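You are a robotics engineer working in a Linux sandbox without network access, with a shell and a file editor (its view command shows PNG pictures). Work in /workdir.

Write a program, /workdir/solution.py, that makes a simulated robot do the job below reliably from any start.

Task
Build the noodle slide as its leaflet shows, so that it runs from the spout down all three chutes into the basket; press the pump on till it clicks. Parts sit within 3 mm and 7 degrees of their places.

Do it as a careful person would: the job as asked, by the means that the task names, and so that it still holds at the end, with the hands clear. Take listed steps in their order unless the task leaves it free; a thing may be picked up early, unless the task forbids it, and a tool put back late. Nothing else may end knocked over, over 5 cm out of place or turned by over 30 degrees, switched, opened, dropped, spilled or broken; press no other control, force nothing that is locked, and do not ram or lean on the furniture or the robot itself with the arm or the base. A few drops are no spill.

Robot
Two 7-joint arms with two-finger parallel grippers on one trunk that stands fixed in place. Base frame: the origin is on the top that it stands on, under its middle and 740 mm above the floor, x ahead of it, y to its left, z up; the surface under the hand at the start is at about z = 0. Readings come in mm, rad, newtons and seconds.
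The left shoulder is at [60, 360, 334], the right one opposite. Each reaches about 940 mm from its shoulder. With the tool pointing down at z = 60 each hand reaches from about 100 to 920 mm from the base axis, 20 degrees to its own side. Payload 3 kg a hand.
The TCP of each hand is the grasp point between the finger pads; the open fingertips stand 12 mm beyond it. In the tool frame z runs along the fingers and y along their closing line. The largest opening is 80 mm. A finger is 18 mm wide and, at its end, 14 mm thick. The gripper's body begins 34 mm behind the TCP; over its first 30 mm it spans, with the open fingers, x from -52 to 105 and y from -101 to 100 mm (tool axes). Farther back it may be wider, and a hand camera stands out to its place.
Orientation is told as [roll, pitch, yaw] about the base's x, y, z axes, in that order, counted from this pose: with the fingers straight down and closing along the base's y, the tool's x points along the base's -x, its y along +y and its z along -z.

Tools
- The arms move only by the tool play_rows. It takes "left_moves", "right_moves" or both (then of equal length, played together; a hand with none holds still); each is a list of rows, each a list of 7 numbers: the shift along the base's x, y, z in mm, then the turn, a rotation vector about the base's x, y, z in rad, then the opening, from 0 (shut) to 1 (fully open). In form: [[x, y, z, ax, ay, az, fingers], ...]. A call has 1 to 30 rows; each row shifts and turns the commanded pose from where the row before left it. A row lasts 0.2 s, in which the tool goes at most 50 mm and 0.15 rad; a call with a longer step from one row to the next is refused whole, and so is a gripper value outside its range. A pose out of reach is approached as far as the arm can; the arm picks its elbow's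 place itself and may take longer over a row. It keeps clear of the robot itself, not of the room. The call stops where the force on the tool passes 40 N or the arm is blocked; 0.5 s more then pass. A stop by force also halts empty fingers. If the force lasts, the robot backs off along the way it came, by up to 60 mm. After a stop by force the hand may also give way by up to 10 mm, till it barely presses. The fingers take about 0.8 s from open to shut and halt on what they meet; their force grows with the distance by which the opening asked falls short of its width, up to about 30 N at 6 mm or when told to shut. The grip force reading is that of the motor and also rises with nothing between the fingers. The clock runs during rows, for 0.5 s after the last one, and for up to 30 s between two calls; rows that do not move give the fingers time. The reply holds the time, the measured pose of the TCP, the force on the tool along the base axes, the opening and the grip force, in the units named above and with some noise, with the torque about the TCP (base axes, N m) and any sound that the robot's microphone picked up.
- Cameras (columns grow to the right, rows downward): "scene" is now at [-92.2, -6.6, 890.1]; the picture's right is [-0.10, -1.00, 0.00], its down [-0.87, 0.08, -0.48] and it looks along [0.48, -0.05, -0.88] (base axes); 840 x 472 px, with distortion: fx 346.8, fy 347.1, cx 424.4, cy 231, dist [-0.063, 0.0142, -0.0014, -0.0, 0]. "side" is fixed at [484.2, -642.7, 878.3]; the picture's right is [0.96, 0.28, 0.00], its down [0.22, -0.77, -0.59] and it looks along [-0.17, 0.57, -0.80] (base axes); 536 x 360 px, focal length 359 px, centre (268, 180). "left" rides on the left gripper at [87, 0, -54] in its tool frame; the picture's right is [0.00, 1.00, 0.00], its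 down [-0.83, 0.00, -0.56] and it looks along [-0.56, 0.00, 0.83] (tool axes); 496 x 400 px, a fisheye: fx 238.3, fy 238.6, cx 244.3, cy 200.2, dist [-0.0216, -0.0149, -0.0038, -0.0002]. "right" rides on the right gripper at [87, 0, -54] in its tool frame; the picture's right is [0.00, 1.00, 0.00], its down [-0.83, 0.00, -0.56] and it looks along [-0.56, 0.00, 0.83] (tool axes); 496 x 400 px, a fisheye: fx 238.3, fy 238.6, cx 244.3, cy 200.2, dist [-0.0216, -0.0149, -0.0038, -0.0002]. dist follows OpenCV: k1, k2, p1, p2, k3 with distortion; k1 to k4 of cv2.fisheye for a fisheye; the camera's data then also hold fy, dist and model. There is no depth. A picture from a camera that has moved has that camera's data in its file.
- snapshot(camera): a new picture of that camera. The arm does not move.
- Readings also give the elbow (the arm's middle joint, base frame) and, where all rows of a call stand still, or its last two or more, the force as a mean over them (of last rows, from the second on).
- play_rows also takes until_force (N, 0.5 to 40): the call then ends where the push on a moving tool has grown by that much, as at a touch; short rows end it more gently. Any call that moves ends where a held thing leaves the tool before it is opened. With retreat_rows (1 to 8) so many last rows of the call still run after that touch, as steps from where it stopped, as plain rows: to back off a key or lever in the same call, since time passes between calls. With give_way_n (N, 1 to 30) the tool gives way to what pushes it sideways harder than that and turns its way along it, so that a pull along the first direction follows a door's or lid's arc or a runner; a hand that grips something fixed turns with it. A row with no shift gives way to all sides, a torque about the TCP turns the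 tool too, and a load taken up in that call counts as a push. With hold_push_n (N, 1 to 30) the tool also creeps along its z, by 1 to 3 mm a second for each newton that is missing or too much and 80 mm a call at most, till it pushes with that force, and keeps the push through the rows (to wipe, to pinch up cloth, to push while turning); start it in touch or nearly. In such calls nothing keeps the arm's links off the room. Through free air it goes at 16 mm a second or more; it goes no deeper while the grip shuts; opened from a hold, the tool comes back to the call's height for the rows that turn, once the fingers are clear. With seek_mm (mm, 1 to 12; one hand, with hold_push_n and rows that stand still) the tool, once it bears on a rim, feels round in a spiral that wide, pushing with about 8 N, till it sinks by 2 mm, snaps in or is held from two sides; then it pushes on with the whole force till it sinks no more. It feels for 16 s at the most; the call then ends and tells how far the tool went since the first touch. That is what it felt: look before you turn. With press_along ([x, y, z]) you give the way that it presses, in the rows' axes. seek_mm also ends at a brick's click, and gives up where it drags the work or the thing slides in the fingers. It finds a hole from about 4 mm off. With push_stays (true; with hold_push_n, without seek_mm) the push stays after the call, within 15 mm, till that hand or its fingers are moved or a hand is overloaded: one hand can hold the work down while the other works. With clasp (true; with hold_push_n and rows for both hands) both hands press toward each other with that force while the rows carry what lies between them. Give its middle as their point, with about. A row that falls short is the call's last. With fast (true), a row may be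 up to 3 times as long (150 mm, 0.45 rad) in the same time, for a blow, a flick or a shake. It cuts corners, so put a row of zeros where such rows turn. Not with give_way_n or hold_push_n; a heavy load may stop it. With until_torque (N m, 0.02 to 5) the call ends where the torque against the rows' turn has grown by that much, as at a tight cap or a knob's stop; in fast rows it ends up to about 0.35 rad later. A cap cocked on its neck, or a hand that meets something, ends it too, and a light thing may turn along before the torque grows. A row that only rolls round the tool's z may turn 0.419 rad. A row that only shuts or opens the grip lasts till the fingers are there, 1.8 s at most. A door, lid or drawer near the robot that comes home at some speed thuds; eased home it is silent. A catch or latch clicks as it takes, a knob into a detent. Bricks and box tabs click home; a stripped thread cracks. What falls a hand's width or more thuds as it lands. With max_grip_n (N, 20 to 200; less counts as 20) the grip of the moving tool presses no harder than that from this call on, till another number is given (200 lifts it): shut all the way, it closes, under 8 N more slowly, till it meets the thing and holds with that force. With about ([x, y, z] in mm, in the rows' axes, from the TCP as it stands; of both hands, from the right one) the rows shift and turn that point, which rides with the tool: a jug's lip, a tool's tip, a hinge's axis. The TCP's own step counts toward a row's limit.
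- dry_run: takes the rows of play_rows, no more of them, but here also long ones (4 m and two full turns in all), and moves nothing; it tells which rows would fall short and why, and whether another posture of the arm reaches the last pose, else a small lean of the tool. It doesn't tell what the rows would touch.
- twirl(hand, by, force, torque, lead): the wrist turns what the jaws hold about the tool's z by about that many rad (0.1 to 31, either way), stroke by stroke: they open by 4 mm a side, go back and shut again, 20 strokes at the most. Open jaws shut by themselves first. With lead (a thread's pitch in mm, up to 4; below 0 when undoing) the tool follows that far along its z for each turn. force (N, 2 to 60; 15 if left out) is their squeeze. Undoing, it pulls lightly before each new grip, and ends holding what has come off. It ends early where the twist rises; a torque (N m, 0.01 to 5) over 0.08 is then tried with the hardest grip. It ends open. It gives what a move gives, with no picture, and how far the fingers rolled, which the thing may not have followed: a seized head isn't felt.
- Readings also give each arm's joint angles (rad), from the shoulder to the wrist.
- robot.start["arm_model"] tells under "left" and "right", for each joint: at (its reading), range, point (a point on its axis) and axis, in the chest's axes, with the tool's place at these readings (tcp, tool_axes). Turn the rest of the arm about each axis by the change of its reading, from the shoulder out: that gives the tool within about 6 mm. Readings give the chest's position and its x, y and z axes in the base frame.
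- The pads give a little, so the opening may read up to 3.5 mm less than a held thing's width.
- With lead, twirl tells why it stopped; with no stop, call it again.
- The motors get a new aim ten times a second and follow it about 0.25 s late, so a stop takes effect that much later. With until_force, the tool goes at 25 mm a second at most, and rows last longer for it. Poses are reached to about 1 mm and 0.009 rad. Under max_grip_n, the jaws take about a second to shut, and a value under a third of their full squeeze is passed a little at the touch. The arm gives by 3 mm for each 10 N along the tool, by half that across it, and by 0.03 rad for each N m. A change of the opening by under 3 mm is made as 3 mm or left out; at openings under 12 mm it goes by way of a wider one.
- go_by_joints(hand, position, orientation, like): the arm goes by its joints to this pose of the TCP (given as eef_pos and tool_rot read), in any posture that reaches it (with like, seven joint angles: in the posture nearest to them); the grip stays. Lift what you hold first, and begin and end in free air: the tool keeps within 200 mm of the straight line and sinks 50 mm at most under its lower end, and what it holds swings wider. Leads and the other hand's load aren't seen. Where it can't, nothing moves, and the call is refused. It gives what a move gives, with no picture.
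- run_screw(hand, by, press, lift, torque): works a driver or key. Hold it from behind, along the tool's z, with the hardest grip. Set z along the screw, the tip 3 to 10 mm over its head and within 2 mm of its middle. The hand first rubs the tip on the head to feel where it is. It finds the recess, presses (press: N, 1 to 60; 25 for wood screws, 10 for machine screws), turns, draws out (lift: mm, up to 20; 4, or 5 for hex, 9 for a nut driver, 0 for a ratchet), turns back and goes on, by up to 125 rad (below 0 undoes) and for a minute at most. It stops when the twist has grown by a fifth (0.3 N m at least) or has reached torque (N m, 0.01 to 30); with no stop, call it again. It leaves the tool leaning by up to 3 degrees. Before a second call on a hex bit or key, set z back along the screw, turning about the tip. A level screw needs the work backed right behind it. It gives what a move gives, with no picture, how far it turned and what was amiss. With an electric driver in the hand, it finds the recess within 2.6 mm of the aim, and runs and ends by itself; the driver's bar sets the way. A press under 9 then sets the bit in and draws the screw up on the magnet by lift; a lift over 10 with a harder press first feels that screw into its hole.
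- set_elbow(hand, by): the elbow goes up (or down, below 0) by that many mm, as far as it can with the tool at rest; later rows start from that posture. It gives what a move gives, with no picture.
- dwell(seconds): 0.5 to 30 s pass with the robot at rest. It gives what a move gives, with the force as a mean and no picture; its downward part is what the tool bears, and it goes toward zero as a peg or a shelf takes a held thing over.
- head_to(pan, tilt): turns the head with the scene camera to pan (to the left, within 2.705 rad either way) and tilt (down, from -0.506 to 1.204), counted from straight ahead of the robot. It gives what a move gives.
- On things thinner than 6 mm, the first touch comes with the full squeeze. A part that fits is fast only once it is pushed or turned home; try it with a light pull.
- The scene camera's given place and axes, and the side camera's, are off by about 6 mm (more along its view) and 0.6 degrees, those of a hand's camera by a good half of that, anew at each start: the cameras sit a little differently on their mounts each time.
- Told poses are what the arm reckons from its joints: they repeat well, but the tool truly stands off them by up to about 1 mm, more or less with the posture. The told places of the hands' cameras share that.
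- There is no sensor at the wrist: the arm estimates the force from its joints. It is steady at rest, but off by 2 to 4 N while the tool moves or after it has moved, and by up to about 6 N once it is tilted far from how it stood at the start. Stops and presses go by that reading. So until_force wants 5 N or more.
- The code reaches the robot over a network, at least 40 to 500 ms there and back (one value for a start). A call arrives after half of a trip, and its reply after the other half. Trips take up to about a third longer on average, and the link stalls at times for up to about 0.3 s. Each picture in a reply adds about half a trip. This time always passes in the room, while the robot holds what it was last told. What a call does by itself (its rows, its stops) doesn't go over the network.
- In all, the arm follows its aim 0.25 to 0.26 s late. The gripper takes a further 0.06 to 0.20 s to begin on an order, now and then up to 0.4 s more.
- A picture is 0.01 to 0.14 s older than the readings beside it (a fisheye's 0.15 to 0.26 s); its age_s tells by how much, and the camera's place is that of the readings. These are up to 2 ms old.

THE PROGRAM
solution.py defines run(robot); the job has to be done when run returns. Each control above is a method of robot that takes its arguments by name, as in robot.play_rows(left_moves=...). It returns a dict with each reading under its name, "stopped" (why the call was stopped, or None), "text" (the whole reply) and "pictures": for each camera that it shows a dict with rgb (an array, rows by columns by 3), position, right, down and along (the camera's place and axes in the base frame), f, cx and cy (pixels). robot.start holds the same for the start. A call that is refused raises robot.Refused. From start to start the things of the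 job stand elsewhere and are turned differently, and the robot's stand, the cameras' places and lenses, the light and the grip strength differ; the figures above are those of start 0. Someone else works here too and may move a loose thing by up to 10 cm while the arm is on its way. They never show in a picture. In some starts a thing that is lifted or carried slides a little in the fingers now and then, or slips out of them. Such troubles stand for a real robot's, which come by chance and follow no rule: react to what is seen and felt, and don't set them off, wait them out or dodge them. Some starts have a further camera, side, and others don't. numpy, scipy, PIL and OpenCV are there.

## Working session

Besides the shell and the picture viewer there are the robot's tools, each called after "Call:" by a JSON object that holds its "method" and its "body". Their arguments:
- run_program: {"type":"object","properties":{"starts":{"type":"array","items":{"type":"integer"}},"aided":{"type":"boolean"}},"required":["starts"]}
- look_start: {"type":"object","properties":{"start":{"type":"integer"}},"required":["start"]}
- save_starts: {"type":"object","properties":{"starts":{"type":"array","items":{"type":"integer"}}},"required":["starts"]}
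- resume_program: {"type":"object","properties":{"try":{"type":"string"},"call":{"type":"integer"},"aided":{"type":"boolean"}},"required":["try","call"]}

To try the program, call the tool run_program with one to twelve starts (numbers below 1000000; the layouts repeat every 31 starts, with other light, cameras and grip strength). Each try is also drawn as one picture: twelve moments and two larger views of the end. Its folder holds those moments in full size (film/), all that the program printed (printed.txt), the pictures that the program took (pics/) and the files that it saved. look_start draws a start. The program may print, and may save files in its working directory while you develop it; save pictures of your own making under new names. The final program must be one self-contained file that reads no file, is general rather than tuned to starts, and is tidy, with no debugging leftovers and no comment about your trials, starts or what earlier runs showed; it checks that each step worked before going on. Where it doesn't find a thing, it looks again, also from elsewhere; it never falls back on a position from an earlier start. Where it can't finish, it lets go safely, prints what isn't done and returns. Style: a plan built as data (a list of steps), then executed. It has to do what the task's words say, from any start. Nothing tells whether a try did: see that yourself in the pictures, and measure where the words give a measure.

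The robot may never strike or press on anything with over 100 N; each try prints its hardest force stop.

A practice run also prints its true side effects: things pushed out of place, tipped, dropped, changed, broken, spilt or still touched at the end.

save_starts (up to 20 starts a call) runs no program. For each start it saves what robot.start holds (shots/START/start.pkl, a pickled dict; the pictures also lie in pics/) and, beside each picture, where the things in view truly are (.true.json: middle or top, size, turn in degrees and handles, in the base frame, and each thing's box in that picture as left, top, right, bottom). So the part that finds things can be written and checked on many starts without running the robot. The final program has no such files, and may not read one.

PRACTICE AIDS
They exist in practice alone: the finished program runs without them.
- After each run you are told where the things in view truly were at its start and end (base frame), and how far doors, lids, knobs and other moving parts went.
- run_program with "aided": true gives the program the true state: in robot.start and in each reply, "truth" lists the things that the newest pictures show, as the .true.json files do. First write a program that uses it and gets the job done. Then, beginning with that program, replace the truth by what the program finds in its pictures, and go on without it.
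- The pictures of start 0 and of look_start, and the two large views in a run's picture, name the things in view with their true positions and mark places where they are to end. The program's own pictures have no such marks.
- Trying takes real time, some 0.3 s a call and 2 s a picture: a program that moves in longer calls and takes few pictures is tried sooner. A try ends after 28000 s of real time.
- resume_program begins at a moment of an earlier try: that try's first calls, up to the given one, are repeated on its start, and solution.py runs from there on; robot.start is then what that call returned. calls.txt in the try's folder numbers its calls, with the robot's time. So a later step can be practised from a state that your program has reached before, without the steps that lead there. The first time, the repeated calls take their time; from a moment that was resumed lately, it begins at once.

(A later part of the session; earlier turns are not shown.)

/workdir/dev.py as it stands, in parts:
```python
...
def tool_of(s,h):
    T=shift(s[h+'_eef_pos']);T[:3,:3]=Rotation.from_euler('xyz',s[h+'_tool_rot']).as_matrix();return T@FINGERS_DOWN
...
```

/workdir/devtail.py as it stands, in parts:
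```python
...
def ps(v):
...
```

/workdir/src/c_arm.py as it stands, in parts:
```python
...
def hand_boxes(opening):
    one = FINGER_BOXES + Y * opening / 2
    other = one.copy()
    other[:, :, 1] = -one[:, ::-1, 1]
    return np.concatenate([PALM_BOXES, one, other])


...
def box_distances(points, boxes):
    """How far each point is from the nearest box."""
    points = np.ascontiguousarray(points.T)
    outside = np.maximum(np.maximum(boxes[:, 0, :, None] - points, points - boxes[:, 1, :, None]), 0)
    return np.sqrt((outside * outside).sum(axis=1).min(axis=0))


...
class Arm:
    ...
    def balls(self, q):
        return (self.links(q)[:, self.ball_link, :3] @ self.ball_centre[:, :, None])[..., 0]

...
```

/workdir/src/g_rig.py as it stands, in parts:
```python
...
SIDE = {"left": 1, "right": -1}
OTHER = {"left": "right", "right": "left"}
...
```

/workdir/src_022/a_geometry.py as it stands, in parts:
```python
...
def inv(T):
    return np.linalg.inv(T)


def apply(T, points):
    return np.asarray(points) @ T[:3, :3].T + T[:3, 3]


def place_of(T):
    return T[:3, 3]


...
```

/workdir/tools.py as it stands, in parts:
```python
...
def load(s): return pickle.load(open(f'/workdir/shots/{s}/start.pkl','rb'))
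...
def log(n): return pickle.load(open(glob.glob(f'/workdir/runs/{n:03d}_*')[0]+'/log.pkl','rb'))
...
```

```bash
cd /workdir && export OMP_NUM_THREADS=1 OPENBLAS_NUM_THREADS=1; cat > x8.py <<'EOF'
from dev import *
rows=[]
for f in sorted(glob.glob('runs/0[12]*/log.pkl')):
    try: S,L,*_=pickle.load(open(f,'rb'))
    except Exception: continue
    best=None
    for i,(n,k,r) in enumerate(L):
        if isinstance(r,str) or n!='play_rows' or len([a for a in k if 'moves' in a])!=1: continue
        h='left' if 'left_moves' in k else 'right';o=OTHER[h]
        if SIDE[h]*r[h+'_eef_pos'][1]>-150: continue
        q,qo=np.array(r[h+'_joint angles']),np.array(r[o+'_joint angles']);A,B=ARMS[h],ARMS[o]
        a,b=A.balls(q)[0],B.balls(qo)[0];T=tool_of(r,h)
        D=(np.linalg.norm(a[:,None]-b,axis=2)-A.ball_radius[:,None]-B.ball_radius)[:,:11];i1,i2=np.unravel_index(D.argmin(),D.shape)
        hb=hand_boxes(r[h+'_grip_width']);H=np.array([box_distances(apply(inv(T),b[:11]),hb[j:j+1])-B.ball_radius[:11] for j in range(len(hb))]);j1,j2=np.unravel_index(H.argmin(),H.shape)
        met='meet the other arm' in str({a:b for a,b in r.items() if 'reach' in a})
        if D.min()<110 or H.min()<75: rows.append((D.min(),f[5:17],i+1,h,ps(T),'bb %.0f(%d,%d)'%(D.min(),i1,i2),'hb %.0f(box%d,%d)'%(H.min(),j1,j2),'MET' if met else '',place_of(T)))
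last=None
for r in rows:
    if r[-2] or last is None or np.linalg.norm(last-r[-1])>30: print(*r[1:-1]);last=r[-1]
EOF
python x8.py
```

```text
010_start5/l 110 left (220.6 -216.8 113.0 y-24.4 t0.2) bb 48(27,8) hb 33(box3,8) 
013_start11/ 70 left (235.8 -199.6 142.3 y-106.8 t1.6) bb 63(26,8) hb 43(box4,8) 
013_start11/ 84 left (235.7 -199.8 112.1 y-106.9 t1.9) bb 63(27,8) hb 49(box3,8) 
013_start11/ 88 left (236.9 -196.1 44.9 y-106.1 t0.5) bb 77(27,8) hb 64(box3,8) 
013_start11/ 90 left (236.2 -196.2 99.4 y-106.1 t0.3) bb 70(27,8) hb 57(box3,8) 
014_start11/ 58 left (236.8 -195.4 42.8 y-129.7 t0.2) bb 78(27,8) hb 74(box3,8) 
014_start11/ 60 left (236.9 -195.0 97.8 y-129.3 t0.2) bb 71(27,8) hb 67(box3,8) 
014_start11/ 87 right (331.9 185.8 87.8 y120.2 t13.5) bb 97(24,6) hb 147(box4,6) 
016_start11/ 136 right (341.4 367.2 121.5 y-91.8 t4.8) bb 50(24,6) hb 109(box4,6) 
016_start11/ 140 right (340.9 372.7 52.2 y-91.8 t4.8) bb 68(24,6) hb 116(box1,2) 
016_start11/ 142 right (341.1 372.7 106.7 y-91.9 t5.0) bb 50(24,6) hb 115(box4,6) 
016_start11/ 242 left (239.9 -291.9 111.3 y-143.1 t0.4) bb 50(27,8) hb 36(box3,8) 
016_start11/ 246 left (238.6 -291.9 42.1 y-142.1 t0.3) bb 54(27,8) hb 43(box3,8) 
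016_start11/ 248 left (238.3 -291.9 96.8 y-142.0 t0.3) bb 47(27,8) hb 34(box3,8) 
016_start11/ 250 left (239.3 -291.2 183.3 y-142.1 t0.4) bb 52(28,8) hb 31(box4,8) 
016_start11/ 252 left (239.5 -291.7 213.6 y-142.1 t0.3) bb 53(28,8) hb 32(box4,8) 
016_start11/ 302 left (226.5 -282.7 90.6 y171.2 t14.4) bb 86(25,8) hb 75(box1,2) 
016_start11/ 304 left (233.1 -283.1 120.1 y171.2 t14.4) bb 88(25,8) hb 82(box1,3) 
016_start11/ 306 left (233.6 -283.2 337.8 y171.2 t14.3) bb 126(28,8) hb 66(box2,8) MET
016_start11/ 314 left (225.7 -281.6 87.1 y171.2 t13.5) bb 87(26,8) hb 73(box1,2) 
016_start11/ 316 left (232.1 -282.3 116.7 y171.3 t13.5) bb 87(26,8) hb 80(box1,3) 
016_start11/ 318 left (231.9 -282.9 340.1 y171.2 t13.5) bb 125(28,8) hb 65(box2,8) MET
016_start11/ 326 left (224.0 -281.7 88.0 y171.0 t12.8) bb 82(26,8) hb 70(box1,2) 
016_start11/ 328 left (230.5 -282.8 117.7 y171.1 t12.8) bb 83(26,8) hb 77(box1,3) 
016_start11/ 330 left (230.7 -282.7 341.3 y171.1 t12.7) bb 124(28,8) hb 64(box2,8) MET
018_start36/ 98 right (282.8 183.5 84.7 y124.8 t15.7) bb 83(24,6) hb 124(box4,6) 
018_start36/ 102 right (283.1 184.4 46.3 y128.4 t15.9) bb 92(24,6) hb 138(box3,6) 
018_start36/ 104 right (298.8 195.0 112.8 y128.4 t15.9) bb 86(24,6) hb 127(box4,6) 
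018_start36/ 127 left (278.3 -378.2 30.6 y12.4 t15.0) bb 135(25,8) hb 61(box6,1) 
018_start36/ 129 left (278.4 -378.0 86.1 y12.4 t15.5) bb 121(25,8) hb 63(box6,2) 
018_start36/ 159 right (382.9 206.2 124.9 y-175.0 t0.3) bb 106(24,6) hb 185(box3,6) 
018_start36/ 165 right (382.7 205.7 155.7 y-174.9 t0.2) bb 108(24,6) hb 185(box3,6) 
018_start36/ 203 right (344.4 351.5 180.0 y96.8 t5.0) bb 47(24,6) hb 98(box4,6) 
018_start36/ 204 right (343.8 351.3 118.8 y96.9 t4.9) bb 41(24,6) hb 107(box4,6) 
018_start36/ 207 right (343.5 357.0 49.9 y96.8 t4.9) bb 54(22,6) hb 118(box1,1) 
018_start36/ 209 right (343.5 356.8 105.3 y96.8 t4.9) bb 44(24,6) hb 113(box4,6) 
018_start36/ 221 left (232.7 -216.7 123.7 y-167.3 t1.2) bb 52(26,8) hb 54(box3,8) 
018_start36/ 222 left (204.0 -232.5 113.7 y-172.1 t0.2) bb 26(26,8) hb 25(box3,8) 
018_start36/ 225 left (204.4 -231.4 43.9 y-172.1 t0.3) bb 32(27,8) hb 33(box3,8) 
018_start36/ 227 left (204.1 -231.5 98.4 y-172.1 t0.3) bb 23(27,8) hb 23(box3,8) 
018_start36/ 240 left (246.7 -294.7 114.5 y94.4 t0.2) bb 57(26,8) hb 27(box4,8) 
018_start36/ 244 left (246.5 -294.3 183.1 y94.4 t0.2) bb 59(28,8) hb 6(box4,8) 
018_start36/ 256 left (246.3 -367.7 227.9 y89.9 t4.1) bb 75(28,8) hb 16(box1,8) 
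018_start36/ 299 left (245.3 -296.3 113.1 y-102.9 t0.0) bb 54(27,8) hb 32(box4,8) 
018_start36/ 302 left (245.5 -296.6 42.9 y-102.4 t0.0) bb 61(27,8) hb 35(box1,1) 
018_start36/ 304 left (245.8 -296.8 98.3 y-102.4 t0.0) bb 53(27,8) hb 35(box1,3) 
018_start36/ 319 left (187.8 -319.3 110.9 y-164.7 t15.2) bb 49(26,8) hb 36(box2,3) 
018_start36/ 323 left (200.4 -314.8 165.7 y-164.7 t14.7) bb 50(28,8) hb 42(box3,8) 
018_start36/ 331 left (263.7 -278.1 228.9 y-150.1 t3.6) bb 72(28,8) hb 57(box3,8) 
018_start36/ 333 left (201.2 -199.5 208.4 y-90.3 t7.7) bb 54(28,8) hb 17(box1,8) 
018_start36/ 335 left (203.9 -331.7 103.5 y165.5 t30.1) bb 102(28,4) hb 58(box2,3) 
018_start36/ 338 left (186.0 -328.3 71.7 y165.0 t29.8) bb 84(28,3) hb 39(box2,2) 
018_start36/ 339 left (219.0 -336.6 132.9 y164.9 t29.8) bb 117(28,4) hb 70(box2,3) 
018_start36/ 351 left (255.9 -272.8 228.1 y-120.0 t4.2) bb 65(28,8) hb 16(box1,8) 
018_start36/ 353 left (205.2 -322.6 104.5 y-179.1 t30.0) bb 104(25,8) hb 63(box2,3) 
018_start36/ 356 left (183.5 -323.6 65.2 y-179.6 t29.9) bb 87(28,3) hb 41(box2,2) 
018_start36/ 357 left (218.2 -322.3 126.0 y-179.6 t29.9) bb 114(25,8) hb 74(box2,3) 
018_start36/ 369 left (255.1 -258.5 227.9 y-120.0 t4.1) bb 67(28,8) hb 22(box1,8) 
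018_start36/ 371 left (255.2 -385.8 228.4 y120.0 t4.0) bb 84(28,7) hb 37(box1,5) 
018_start36/ 375 left (186.3 -291.4 103.2 y-119.5 t29.9) bb 73(26,8) hb 53(box10,1) 
018_start36/ 379 left (198.5 -270.8 145.5 y-119.5 t29.9) bb 76(28,8) hb 61(box3,8) 
018_start36/ 380 left (198.7 -270.3 400.9 y-119.4 t29.9) bb 147(28,8) hb 43(box10,8) 
020_start32/ 78 left (303.3 -307.9 114.1 y-154.9 t0.3) bb 93(25,8) hb 102(box3,8) 
020_start32/ 81 left (303.8 -308.7 43.5 y-155.3 t0.3) bb 108(25,8) hb 109(box3,8) 
020_start32/ 83 left (303.6 -308.1 98.7 y-155.3 t0.4) bb 94(25,8) hb 103(box3,8) 
020_start35/ 37 right (278.1 235.4 217.4 y-29.7 t4.0) bb 55(24,6) hb 22(box6,6) 
020_start35/ 64 right (363.6 220.8 108.7 y26.9 t1.4) bb 100(24,6) hb 156(box4,6) 
020_start35/ 68 right (363.5 220.1 70.5 y25.0 t1.7) bb 108(24,6) hb 167(box3,6) 
020_start35/ 70 right (362.6 217.7 139.3 y25.0 t1.7) bb 99(24,6) hb 152(box4,6) 
020_start35/ 81 right (290.3 229.1 85.0 y-1.6 t15.4) bb 75(24,6) hb 106(box3,6) 
020_start35/ 88 right (290.6 228.8 46.0 y0.7 t16.6) bb 97(24,6) hb 106(box3,6) 
020_start35/ 90 right (287.6 209.2 110.9 y0.7 t16.2) bb 89(24,6) hb 94(box4,6) 
020_start35/ 128 right (354.7 262.0 228.3 y-90.2 t4.0) bb 105(24,6) hb 90(box1,6) 
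020_start35/ 130 right (294.0 209.0 218.3 y74.1 t2.6) bb 80(24,6) hb 50(box1,6) 
020_start35/ 141 right (303.4 273.4 327.7 y56.1 t0.1) bb 79(24,10) hb 60(box1,6) 
020_start35/ 145 right (303.5 274.6 256.9 y56.1 t0.3) bb 69(24,6) hb 51(box1,6) 
020_start35/ 151 right (425.3 298.3 111.6 y74.0 t15.4) bb 103(24,6) hb 162(box4,6) 
020_start35/ 160 right (420.2 277.3 140.5 y74.4 t17.4) bb 107(24,6) hb 155(box4,6) 
020_start35/ 273 left (273.3 -218.5 113.7 y-161.0 t0.0) bb 94(26,8) hb 99(box3,8) 
020_start35/ 276 left (272.7 -217.7 44.0 y-161.5 t0.0) bb 98(27,8) hb 104(box3,8) 
020_start35/ 278 left (272.7 -217.9 98.2 y-161.5 t0.0) bb 93(27,8) hb 99(box3,8) 
020_start35/ 293 left (165.8 -208.5 17.8 y1.8 t29.9) bb 109(25,8) hb 57(box0,0) 
020_start35/ 295 left (165.4 -208.0 72.8 y1.4 t29.9) bb 93(25,8) hb 57(box1,2) 
020_start35/ 302 right (357.0 262.5 228.6 y-89.9 t4.0) bb 106(24,6) hb 91(box1,6) 
020_start35/ 304 right (296.0 208.8 218.4 y74.1 t1.9) bb 79(24,6) hb 50(box1,6) 
020_start35/ 315 right (299.3 268.1 327.3 y4.8 t0.2) bb 87(24,10) hb 43(box6,6) 
020_start35/ 319 right (298.4 267.3 257.1 y5.1 t2.4) bb 67(24,6) hb 33(box6,6) 
020_start42/ 54 left (236.8 -196.5 113.2 y-136.5 t0.3) bb 69(27,8) hb 70(box3,8) 
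020_start42/ 57 left (236.8 -196.8 38.9 y-136.5 t0.1) bb 78(27,8) hb 79(box3,8) 
020_start42/ 59 left (236.7 -196.9 94.1 y-136.5 t0.1) bb 70(27,8) hb 71(box3,8) 
020_start42/ 84 right (332.7 185.2 83.3 y119.1 t15.1) bb 109(24,6) hb 159(box4,6) 
020_start42/ 162 right (312.1 321.0 128.9 y-145.5 t3.3) bb 37(24,6) hb 98(box3,6) 
020_start42/ 163 right (339.7 366.2 120.4 y-91.6 t4.9) bb 50(24,6) hb 106(box4,6) 
020_start42/ 166 right (340.6 372.9 52.0 y-91.6 t5.1) bb 68(24,6) hb 116(box1,2) 
020_start42/ 168 right (340.9 372.8 106.9 y-91.7 t5.1) bb 50(24,6) hb 114(box4,6) 
020_start42/ 235 left (238.8 -292.7 113.2 y-143.8 t0.3) bb 47(27,8) hb 34(box3,8) 
020_start42/ 238 left (238.3 -292.3 42.1 y-143.8 t0.4) bb 56(27,8) hb 44(box3,8) 
020_start42/ 240 left (238.8 -292.4 97.9 y-143.3 t0.4) bb 48(27,8) hb 35(box3,8) 
020_start42/ 344 right (235.3 275.9 106.1 y-172.1 t0.5) bb 26(24,6) hb 36(box3,6) 
020_start42/ 347 right (235.1 275.0 35.8 y-171.7 t0.2) bb 44(27,6) hb 45(box3,6) 
020_start42/ 349 right (235.3 274.6 91.4 y-171.7 t0.2) bb 33(24,6) hb 34(box3,6) 
020_start42/ 351 right (240.8 273.3 338.1 y-174.3 t0.2) bb 101(28,6) hb 47(box2,6) 
020_start42/ 366 right (304.4 235.2 228.0 y150.0 t3.9) bb 59(24,6) hb 100(box3,6) 
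020_start58/ 36 right (302.1 173.5 216.6 y-50.0 t4.1) bb 92(24,6) hb 78(box6,6) 
020_start58/ 128 left (268.7 -255.5 208.6 y-30.0 t7.9) bb 68(28,8) hb 40(box4,8) 
020_start58/ 146 left (256.5 -306.6 209.1 y-30.2 t7.8) bb 53(28,8) hb 31(box6,8) 
020_start58/ 157 right (320.1 198.8 82.7 y119.6 t15.9) bb 96(24,6) hb 144(box4,6) 
020_start58/ 161 right (320.4 198.8 45.4 y120.2 t15.6) bb 102(24,6) hb 159(box4,6) 
020_start58/ 163 right (336.9 206.7 111.2 y119.6 t15.6) bb 102(24,6) hb 147(box4,6) 
020_start58/ 343 left (268.0 -212.9 113.0 y-131.8 t0.2) bb 92(27,8) hb 82(box3,8) 
020_start58/ 379 right (352.5 383.1 120.8 y-89.2 t4.8) bb 54(24,6) hb 121(box4,6) 
020_start58/ 382 right (351.8 389.3 51.7 y-89.0 t5.2) bb 69(22,6) hb 129(box1,1) 
020_start58/ 384 right (351.6 388.8 106.9 y-89.0 t4.9) bb 54(24,6) hb 126(box4,6) 
020_start58/ 415 left (270.9 -269.0 228.1 y30.0 t4.1) bb 94(28,8) hb 35(box6,8) 
020_start58/ 438 left (247.7 -238.3 113.5 y97.1 t0.4) bb 62(27,8) hb 32(box4,8) 
020_start58/ 441 left (249.2 -238.7 43.5 y96.6 t0.3) bb 72(27,8) hb 59(box1,1) 
020_start58/ 443 left (248.8 -238.0 98.3 y96.6 t0.3) bb 65(27,8) hb 44(box4,8) 
020_start58/ 493 left (248.5 -310.6 133.3 y-156.1 t0.4) bb 57(26,8) hb 46(box3,8) MET
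020_start58/ 507 left (248.7 -195.5 208.5 y-90.0 t8.1) bb 94(28,8) hb 43(box1,8) 
020_start58/ 509 left (232.3 -331.4 113.8 y177.2 t0.1) bb 46(27,8) hb 47(box3,8) 
020_start58/ 555 right (400.7 269.9 230.2 y-149.8 t104.3) bb 68(27,6) hb 69(box3,6) 
020_start58/ 563 right (342.4 236.4 248.1 y-149.8 t104.3) bb 82(27,6) hb 71(box4,6) 
020_start58/ 584 left (195.1 -349.4 42.8 y-175.4 t30.0) bb 96(28,2) hb 51(box2,1) 
020_start58/ 586 left (195.0 -349.5 99.0 y-175.4 t30.0) bb 88(25,8) hb 52(box2,2) 
020_start67/ 36 right (269.4 154.0 216.8 y-50.0 t4.2) bb 100(24,6) hb 62(box6,6) 
020_start67/ 83 right (282.8 184.1 83.6 y124.9 t15.8) bb 59(24,6) hb 127(box4,6) 
020_start67/ 90 right (282.8 183.6 45.6 y123.7 t15.9) bb 67(24,6) hb 140(box3,6) 
020_start67/ 92 right (297.7 194.3 111.5 y123.5 t15.7) bb 65(24,6) hb 122(box4,6) 
020_start67/ 144 right (383.6 205.6 125.3 y64.0 t0.3) bb 108(24,6) hb 147(box4,6) 
020_start67/ 150 right (382.9 204.9 155.8 y63.8 t0.4) bb 109(24,6) hb 141(box4,6) 
020_start67/ 196 right (343.3 372.5 121.0 y96.7 t4.6) bb 35(22,6) hb 109(box4,6) 
020_start67/ 199 right (342.3 377.8 51.1 y96.7 t5.2) bb 34(22,6) hb 118(box1,2) 
020_start67/ 201 right (341.5 378.2 106.9 y96.7 t5.0) bb 28(22,6) hb 113(box4,6) 
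020_start67/ 236 left (218.4 -217.3 112.9 y168.2 t0.3) bb 45(27,8) hb 30(box3,8) 
020_start67/ 239 left (218.1 -218.2 43.9 y168.1 t0.2) bb 51(27,8) hb 39(box3,8) 
020_start67/ 241 left (218.4 -217.9 99.3 y168.1 t0.2) bb 44(27,8) hb 31(box3,8) 
020_start67/ 272 left (272.6 -272.6 113.6 y-87.9 t0.2) bb 80(25,8) hb 56(box4,8) 
020_start67/ 275 left (272.4 -272.8 43.8 y-87.9 t0.2) bb 86(27,8) hb 61(box1,2) 
020_start67/ 277 left (272.0 -273.1 99.3 y-87.9 t0.2) bb 81(27,8) hb 61(box1,3) 
020_start67/ 287 left (223.5 -310.8 110.6 y-164.9 t15.2) bb 85(26,8) hb 72(box2,2) 
020_start67/ 290 left (205.2 -314.3 42.8 y-165.0 t15.2) bb 80(28,3) hb 51(box2,1) 
020_start67/ 292 left (204.9 -314.6 98.7 y-164.9 t15.2) bb 68(26,8) hb 51(box2,2) 
020_start67/ 303 left (267.3 -329.9 190.5 y-38.6 t1.6) bb 86(28,8) hb 51(box6,8) MET
020_start67/ 323 left (264.9 -338.9 113.5 y-127.2 t0.4) bb 80(27,8) hb 52(box4,8) 
020_start67/ 326 left (264.3 -338.4 42.8 y-127.2 t0.3) bb 87(27,8) hb 58(box1,2) 
020_start67/ 328 left (264.7 -337.9 98.3 y-127.2 t0.3) bb 79(27,8) hb 59(box1,3) 
020_start67/ 343 right (326.4 343.1 138.7 y69.0 t28.1) bb 105(24,6) hb 128(box0,4) 
020_start67/ 344 right (275.6 377.1 105.6 y71.5 t30.1) bb 61(24,6) hb 79(box0,3) 
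020_start67/ 347 right (245.5 393.0 43.8 y71.8 t30.4) bb 49(24,6) hb 54(box1,2) 
020_start67/ 349 right (245.7 393.0 99.3 y71.8 t30.4) bb 35(24,6) hb 54(box0,3) 
020_start67/ 351 right (274.1 355.8 173.8 y77.6 t28.2) bb 73(24,6) hb 76(box1,6) 
020_start67/ 547 right (287.4 155.4 228.7 y-60.0 t4.0) bb 110(24,6) hb 81(box6,6) 
020_start67/ 642 right (287.9 257.0 232.0 y120.1 t8.1) bb 66(24,6) hb 62(box1,6) 
022_start100 118 left (247.2 -340.6 161.5 y151.0 t10.2) bb 81(25,8) hb 69(box1,3) MET
022_start100 136 left (246.3 -334.6 143.8 y179.3 t3.2) bb 64(26,8) hb 61(box3,8) MET
022_start100 150 left (241.9 -349.5 130.1 y151.6 t16.4) bb 77(25,8) hb 73(box2,3) MET
022_start100 164 left (227.4 -351.0 149.2 y151.2 t16.9) bb 77(25,8) hb 59(box2,3) MET
022_start100 178 left (218.9 -357.2 169.2 y151.7 t16.4) bb 77(25,8) hb 50(box2,4) MET
022_start101 37 right (307.2 253.7 217.6 y-50.0 t4.0) bb 53(24,6) hb 67(box6,6) 
022_start101 65 right (365.8 227.0 108.7 y-145.3 t1.0) bb 74(24,6) hb 136(box4,6) 
022_start101 78 right (365.8 224.9 149.0 y-144.7 t0.6) bb 76(24,6) hb 124(box4,6) 
022_start101 90 right (286.9 233.7 85.1 y-11.7 t16.1) bb 90(24,6) hb 95(box6,2) 
022_start101 95 right (286.9 232.7 47.0 y-11.6 t15.8) bb 107(24,6) hb 95(box6,1) 
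022_start101 97 right (283.2 213.9 113.4 y-11.1 t15.7) bb 96(24,6) hb 102(box3,6) 
022_start101 170 right (290.9 155.0 108.8 y132.1 t0.5) bb 99(24,6) hb 128(box3,6) 
022_start101 175 right (291.6 154.7 71.2 y136.2 t0.3) bb 107(24,6) hb 131(box3,6) 
022_start101 177 right (290.8 154.4 139.5 y136.2 t0.3) bb 100(24,6) hb 130(box3,6) 
022_start101 271 left (239.1 -197.7 113.3 y-125.0 t0.1) bb 73(27,8) hb 64(box3,8) 
022_start101 274 left (236.5 -199.3 40.1 y-125.0 t0.0) bb 76(27,8) hb 69(box3,8) 
022_start101 276 left (236.6 -199.2 94.6 y-125.0 t0.1) bb 68(27,8) hb 61(box3,8) 
022_start102 37 right (307.4 246.5 216.8 y-70.1 t3.9) bb 109(28,6) hb 60(box1,6) 
022_start102 99 left (215.3 -166.3 100.7 y-157.5 t1.1) bb 75(27,8) hb 71(box3,8) 
022_start102 117 left (276.1 -271.3 216.1 y120.3 t7.7) bb 98(28,8) hb 43(box1,8) 
022_start102 121 left (203.5 -154.1 97.6 y-158.0 t15.6) bb 94(26,8) hb 77(box4,8) 
022_start102 128 left (214.4 -170.3 31.4 y-157.6 t15.3) bb 95(27,8) hb 82(box3,8) 
022_start102 130 left (214.4 -170.2 86.7 y-157.6 t15.3) bb 83(27,8) hb 71(box3,8) 
022_start102 230 right (333.3 224.0 169.9 y-157.2 t29.4) bb 70(27,6) hb 51(box4,6) 
022_start102 231 right (321.6 243.9 106.2 y-150.3 t29.9) bb 52(27,6) hb 55(box3,6) 
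022_start102 241 right (292.4 224.7 140.1 y-148.7 t30.7) bb 49(27,6) hb 38(box4,6) 
022_start102 243 right (292.1 224.7 400.4 y-148.7 t30.5) bb 145(28,6) hb 75(box1,6) 
022_start102 307 right (323.8 244.9 113.0 y13.1 t0.5) bb 31(24,6) hb 108(box3,6) 
022_start102 426 right (325.6 247.0 150.2 y20.7 t0.5) bb 69(24,6) hb 116(box6,6) 
022_start102 436 right (325.4 245.5 192.5 y21.2 t0.1) bb 77(24,6) hb 97(box6,6) 
022_start102 484 left (247.3 -183.7 236.8 y-0.3 t4.3) bb 102(28,8) hb 49(box6,8) 
022_start102 507 right (280.0 161.6 229.4 y62.7 t1.9) bb 115(28,6) hb 55(box1,6) 
022_start102 508 right (269.5 157.5 108.6 y56.5 t0.7) bb 108(24,6) hb 74(box4,6) 
022_start102 521 right (269.6 156.7 150.5 y53.7 t0.7) bb 104(24,6) hb 61(box4,6) 
022_start102 609 right (324.6 223.3 298.1 y-90.1 t3.8) bb 139(24,6) hb 72(box1,6) 
022_start102 611 right (268.2 169.6 293.6 y74.0 t1.6) bb 127(28,6) hb 47(box1,6) 
022_start104 54 left (236.6 -194.9 113.9 y153.4 t0.3) bb 73(26,8) hb 44(box4,8) 
022_start104 57 left (236.6 -197.0 43.7 y153.4 t0.2) bb 76(27,8) hb 65(box3,8) 
022_start104 59 left (236.9 -196.8 98.8 y153.4 t0.3) bb 72(27,8) hb 53(box4,8) 
022_start104 91 right (332.1 186.7 83.3 y121.0 t15.9) bb 106(24,6) hb 158(box4,6) 
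022_start104 270 left (240.1 -291.5 113.6 y-142.8 t0.0) bb 49(27,8) hb 36(box3,8) 
022_start104 273 left (238.3 -291.7 43.9 y-143.4 t0.0) bb 54(27,8) hb 42(box3,8) 
022_start104 275 left (238.3 -292.0 99.1 y-143.0 t0.0) bb 47(27,8) hb 34(box3,8) 
022_start104 338 left (263.2 -209.1 95.9 y-41.9 t0.7) bb 89(27,8) hb 69(box4,8) 
022_start104 341 left (261.1 -208.1 26.1 y-42.4 t0.4) bb 97(27,8) hb 84(box1,1) 
022_start104 343 left (262.0 -207.6 81.2 y-42.4 t0.4) bb 87(27,8) hb 77(box4,8) 
022_start104 473 right (278.1 200.2 201.7 y-171.7 t0.2) bb 89(24,6) hb 81(box4,6) 
022_start104 474 right (233.7 275.8 106.0 y-171.9 t0.1) bb 16(24,6) hb 33(box3,6) 
022_start104 477 right (234.4 276.0 35.8 y-171.4 t0.4) bb 44(27,6) hb 45(box3,6) 
022_start104 479 right (234.5 275.7 91.7 y-171.4 t0.3) bb 22(24,6) hb 34(box3,6) 
022_start104 481 right (234.8 275.6 215.3 y-171.4 t0.4) bb 39(28,6) hb 33(box3,6) 
022_start93/ 211 right (278.5 238.0 78.7 y106.5 t2.3) bb 77(24,6) hb 81(box3,6) 
022_start93/ 215 right (279.3 237.7 43.5 y106.1 t2.2) bb 92(24,6) hb 87(box3,6) 
022_start93/ 217 right (277.6 234.6 112.9 y106.1 t2.3) bb 69(24,6) hb 63(box4,6) 
022_start93/ 261 left (220.1 -160.2 215.4 y-90.3 t8.1) bb 96(28,8) hb 60(box1,8) 
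022_start93/ 417 right (219.7 156.2 215.8 y89.7 t8.3) bb 98(28,6) hb 62(box4,6) 
022_start93/ 488 left (220.1 -159.8 216.0 y-89.9 t8.0) bb 96(28,8) hb 59(box1,8) 
022_start93/ 502 right (219.8 155.8 216.3 y90.2 t7.9) bb 98(28,6) hb 62(box4,6) 
022_start98/ 38 right (255.9 155.8 217.6 y-49.7 t3.9) bb 97(24,6) hb 49(box6,6) 
022_start98/ 84 right (282.3 184.6 82.3 y126.5 t15.8) bb 74(24,6) hb 128(box4,6) 
022_start98/ 88 right (283.8 185.2 44.7 y127.5 t16.1) bb 80(24,6) hb 139(box3,6) 
022_start98/ 90 right (298.2 196.2 110.2 y127.5 t16.1) bb 75(24,6) hb 125(box4,6) 
022_start99/ 54 left (202.2 -235.8 82.4 y-157.9 t21.5) bb 103(25,8) hb 90(box2,2) 
022_start99/ 57 left (177.5 -245.7 17.6 y-158.0 t20.7) bb 102(28,2) hb 66(box2,1) 
022_start99/ 59 left (177.5 -245.9 72.5 y-158.0 t20.7) bb 80(26,8) hb 64(box2,2) 
022_start99/ 320 right (266.5 315.7 119.4 y126.7 t25.4) bb 56(24,6) hb 87(box4,6) 
022_start99/ 323 right (250.0 338.7 56.6 y126.4 t25.0) bb 53(24,6) hb 70(box1,1) 
022_start99/ 325 right (250.4 338.7 111.6 y126.8 t24.9) bb 35(24,6) hb 67(box4,6) 
```

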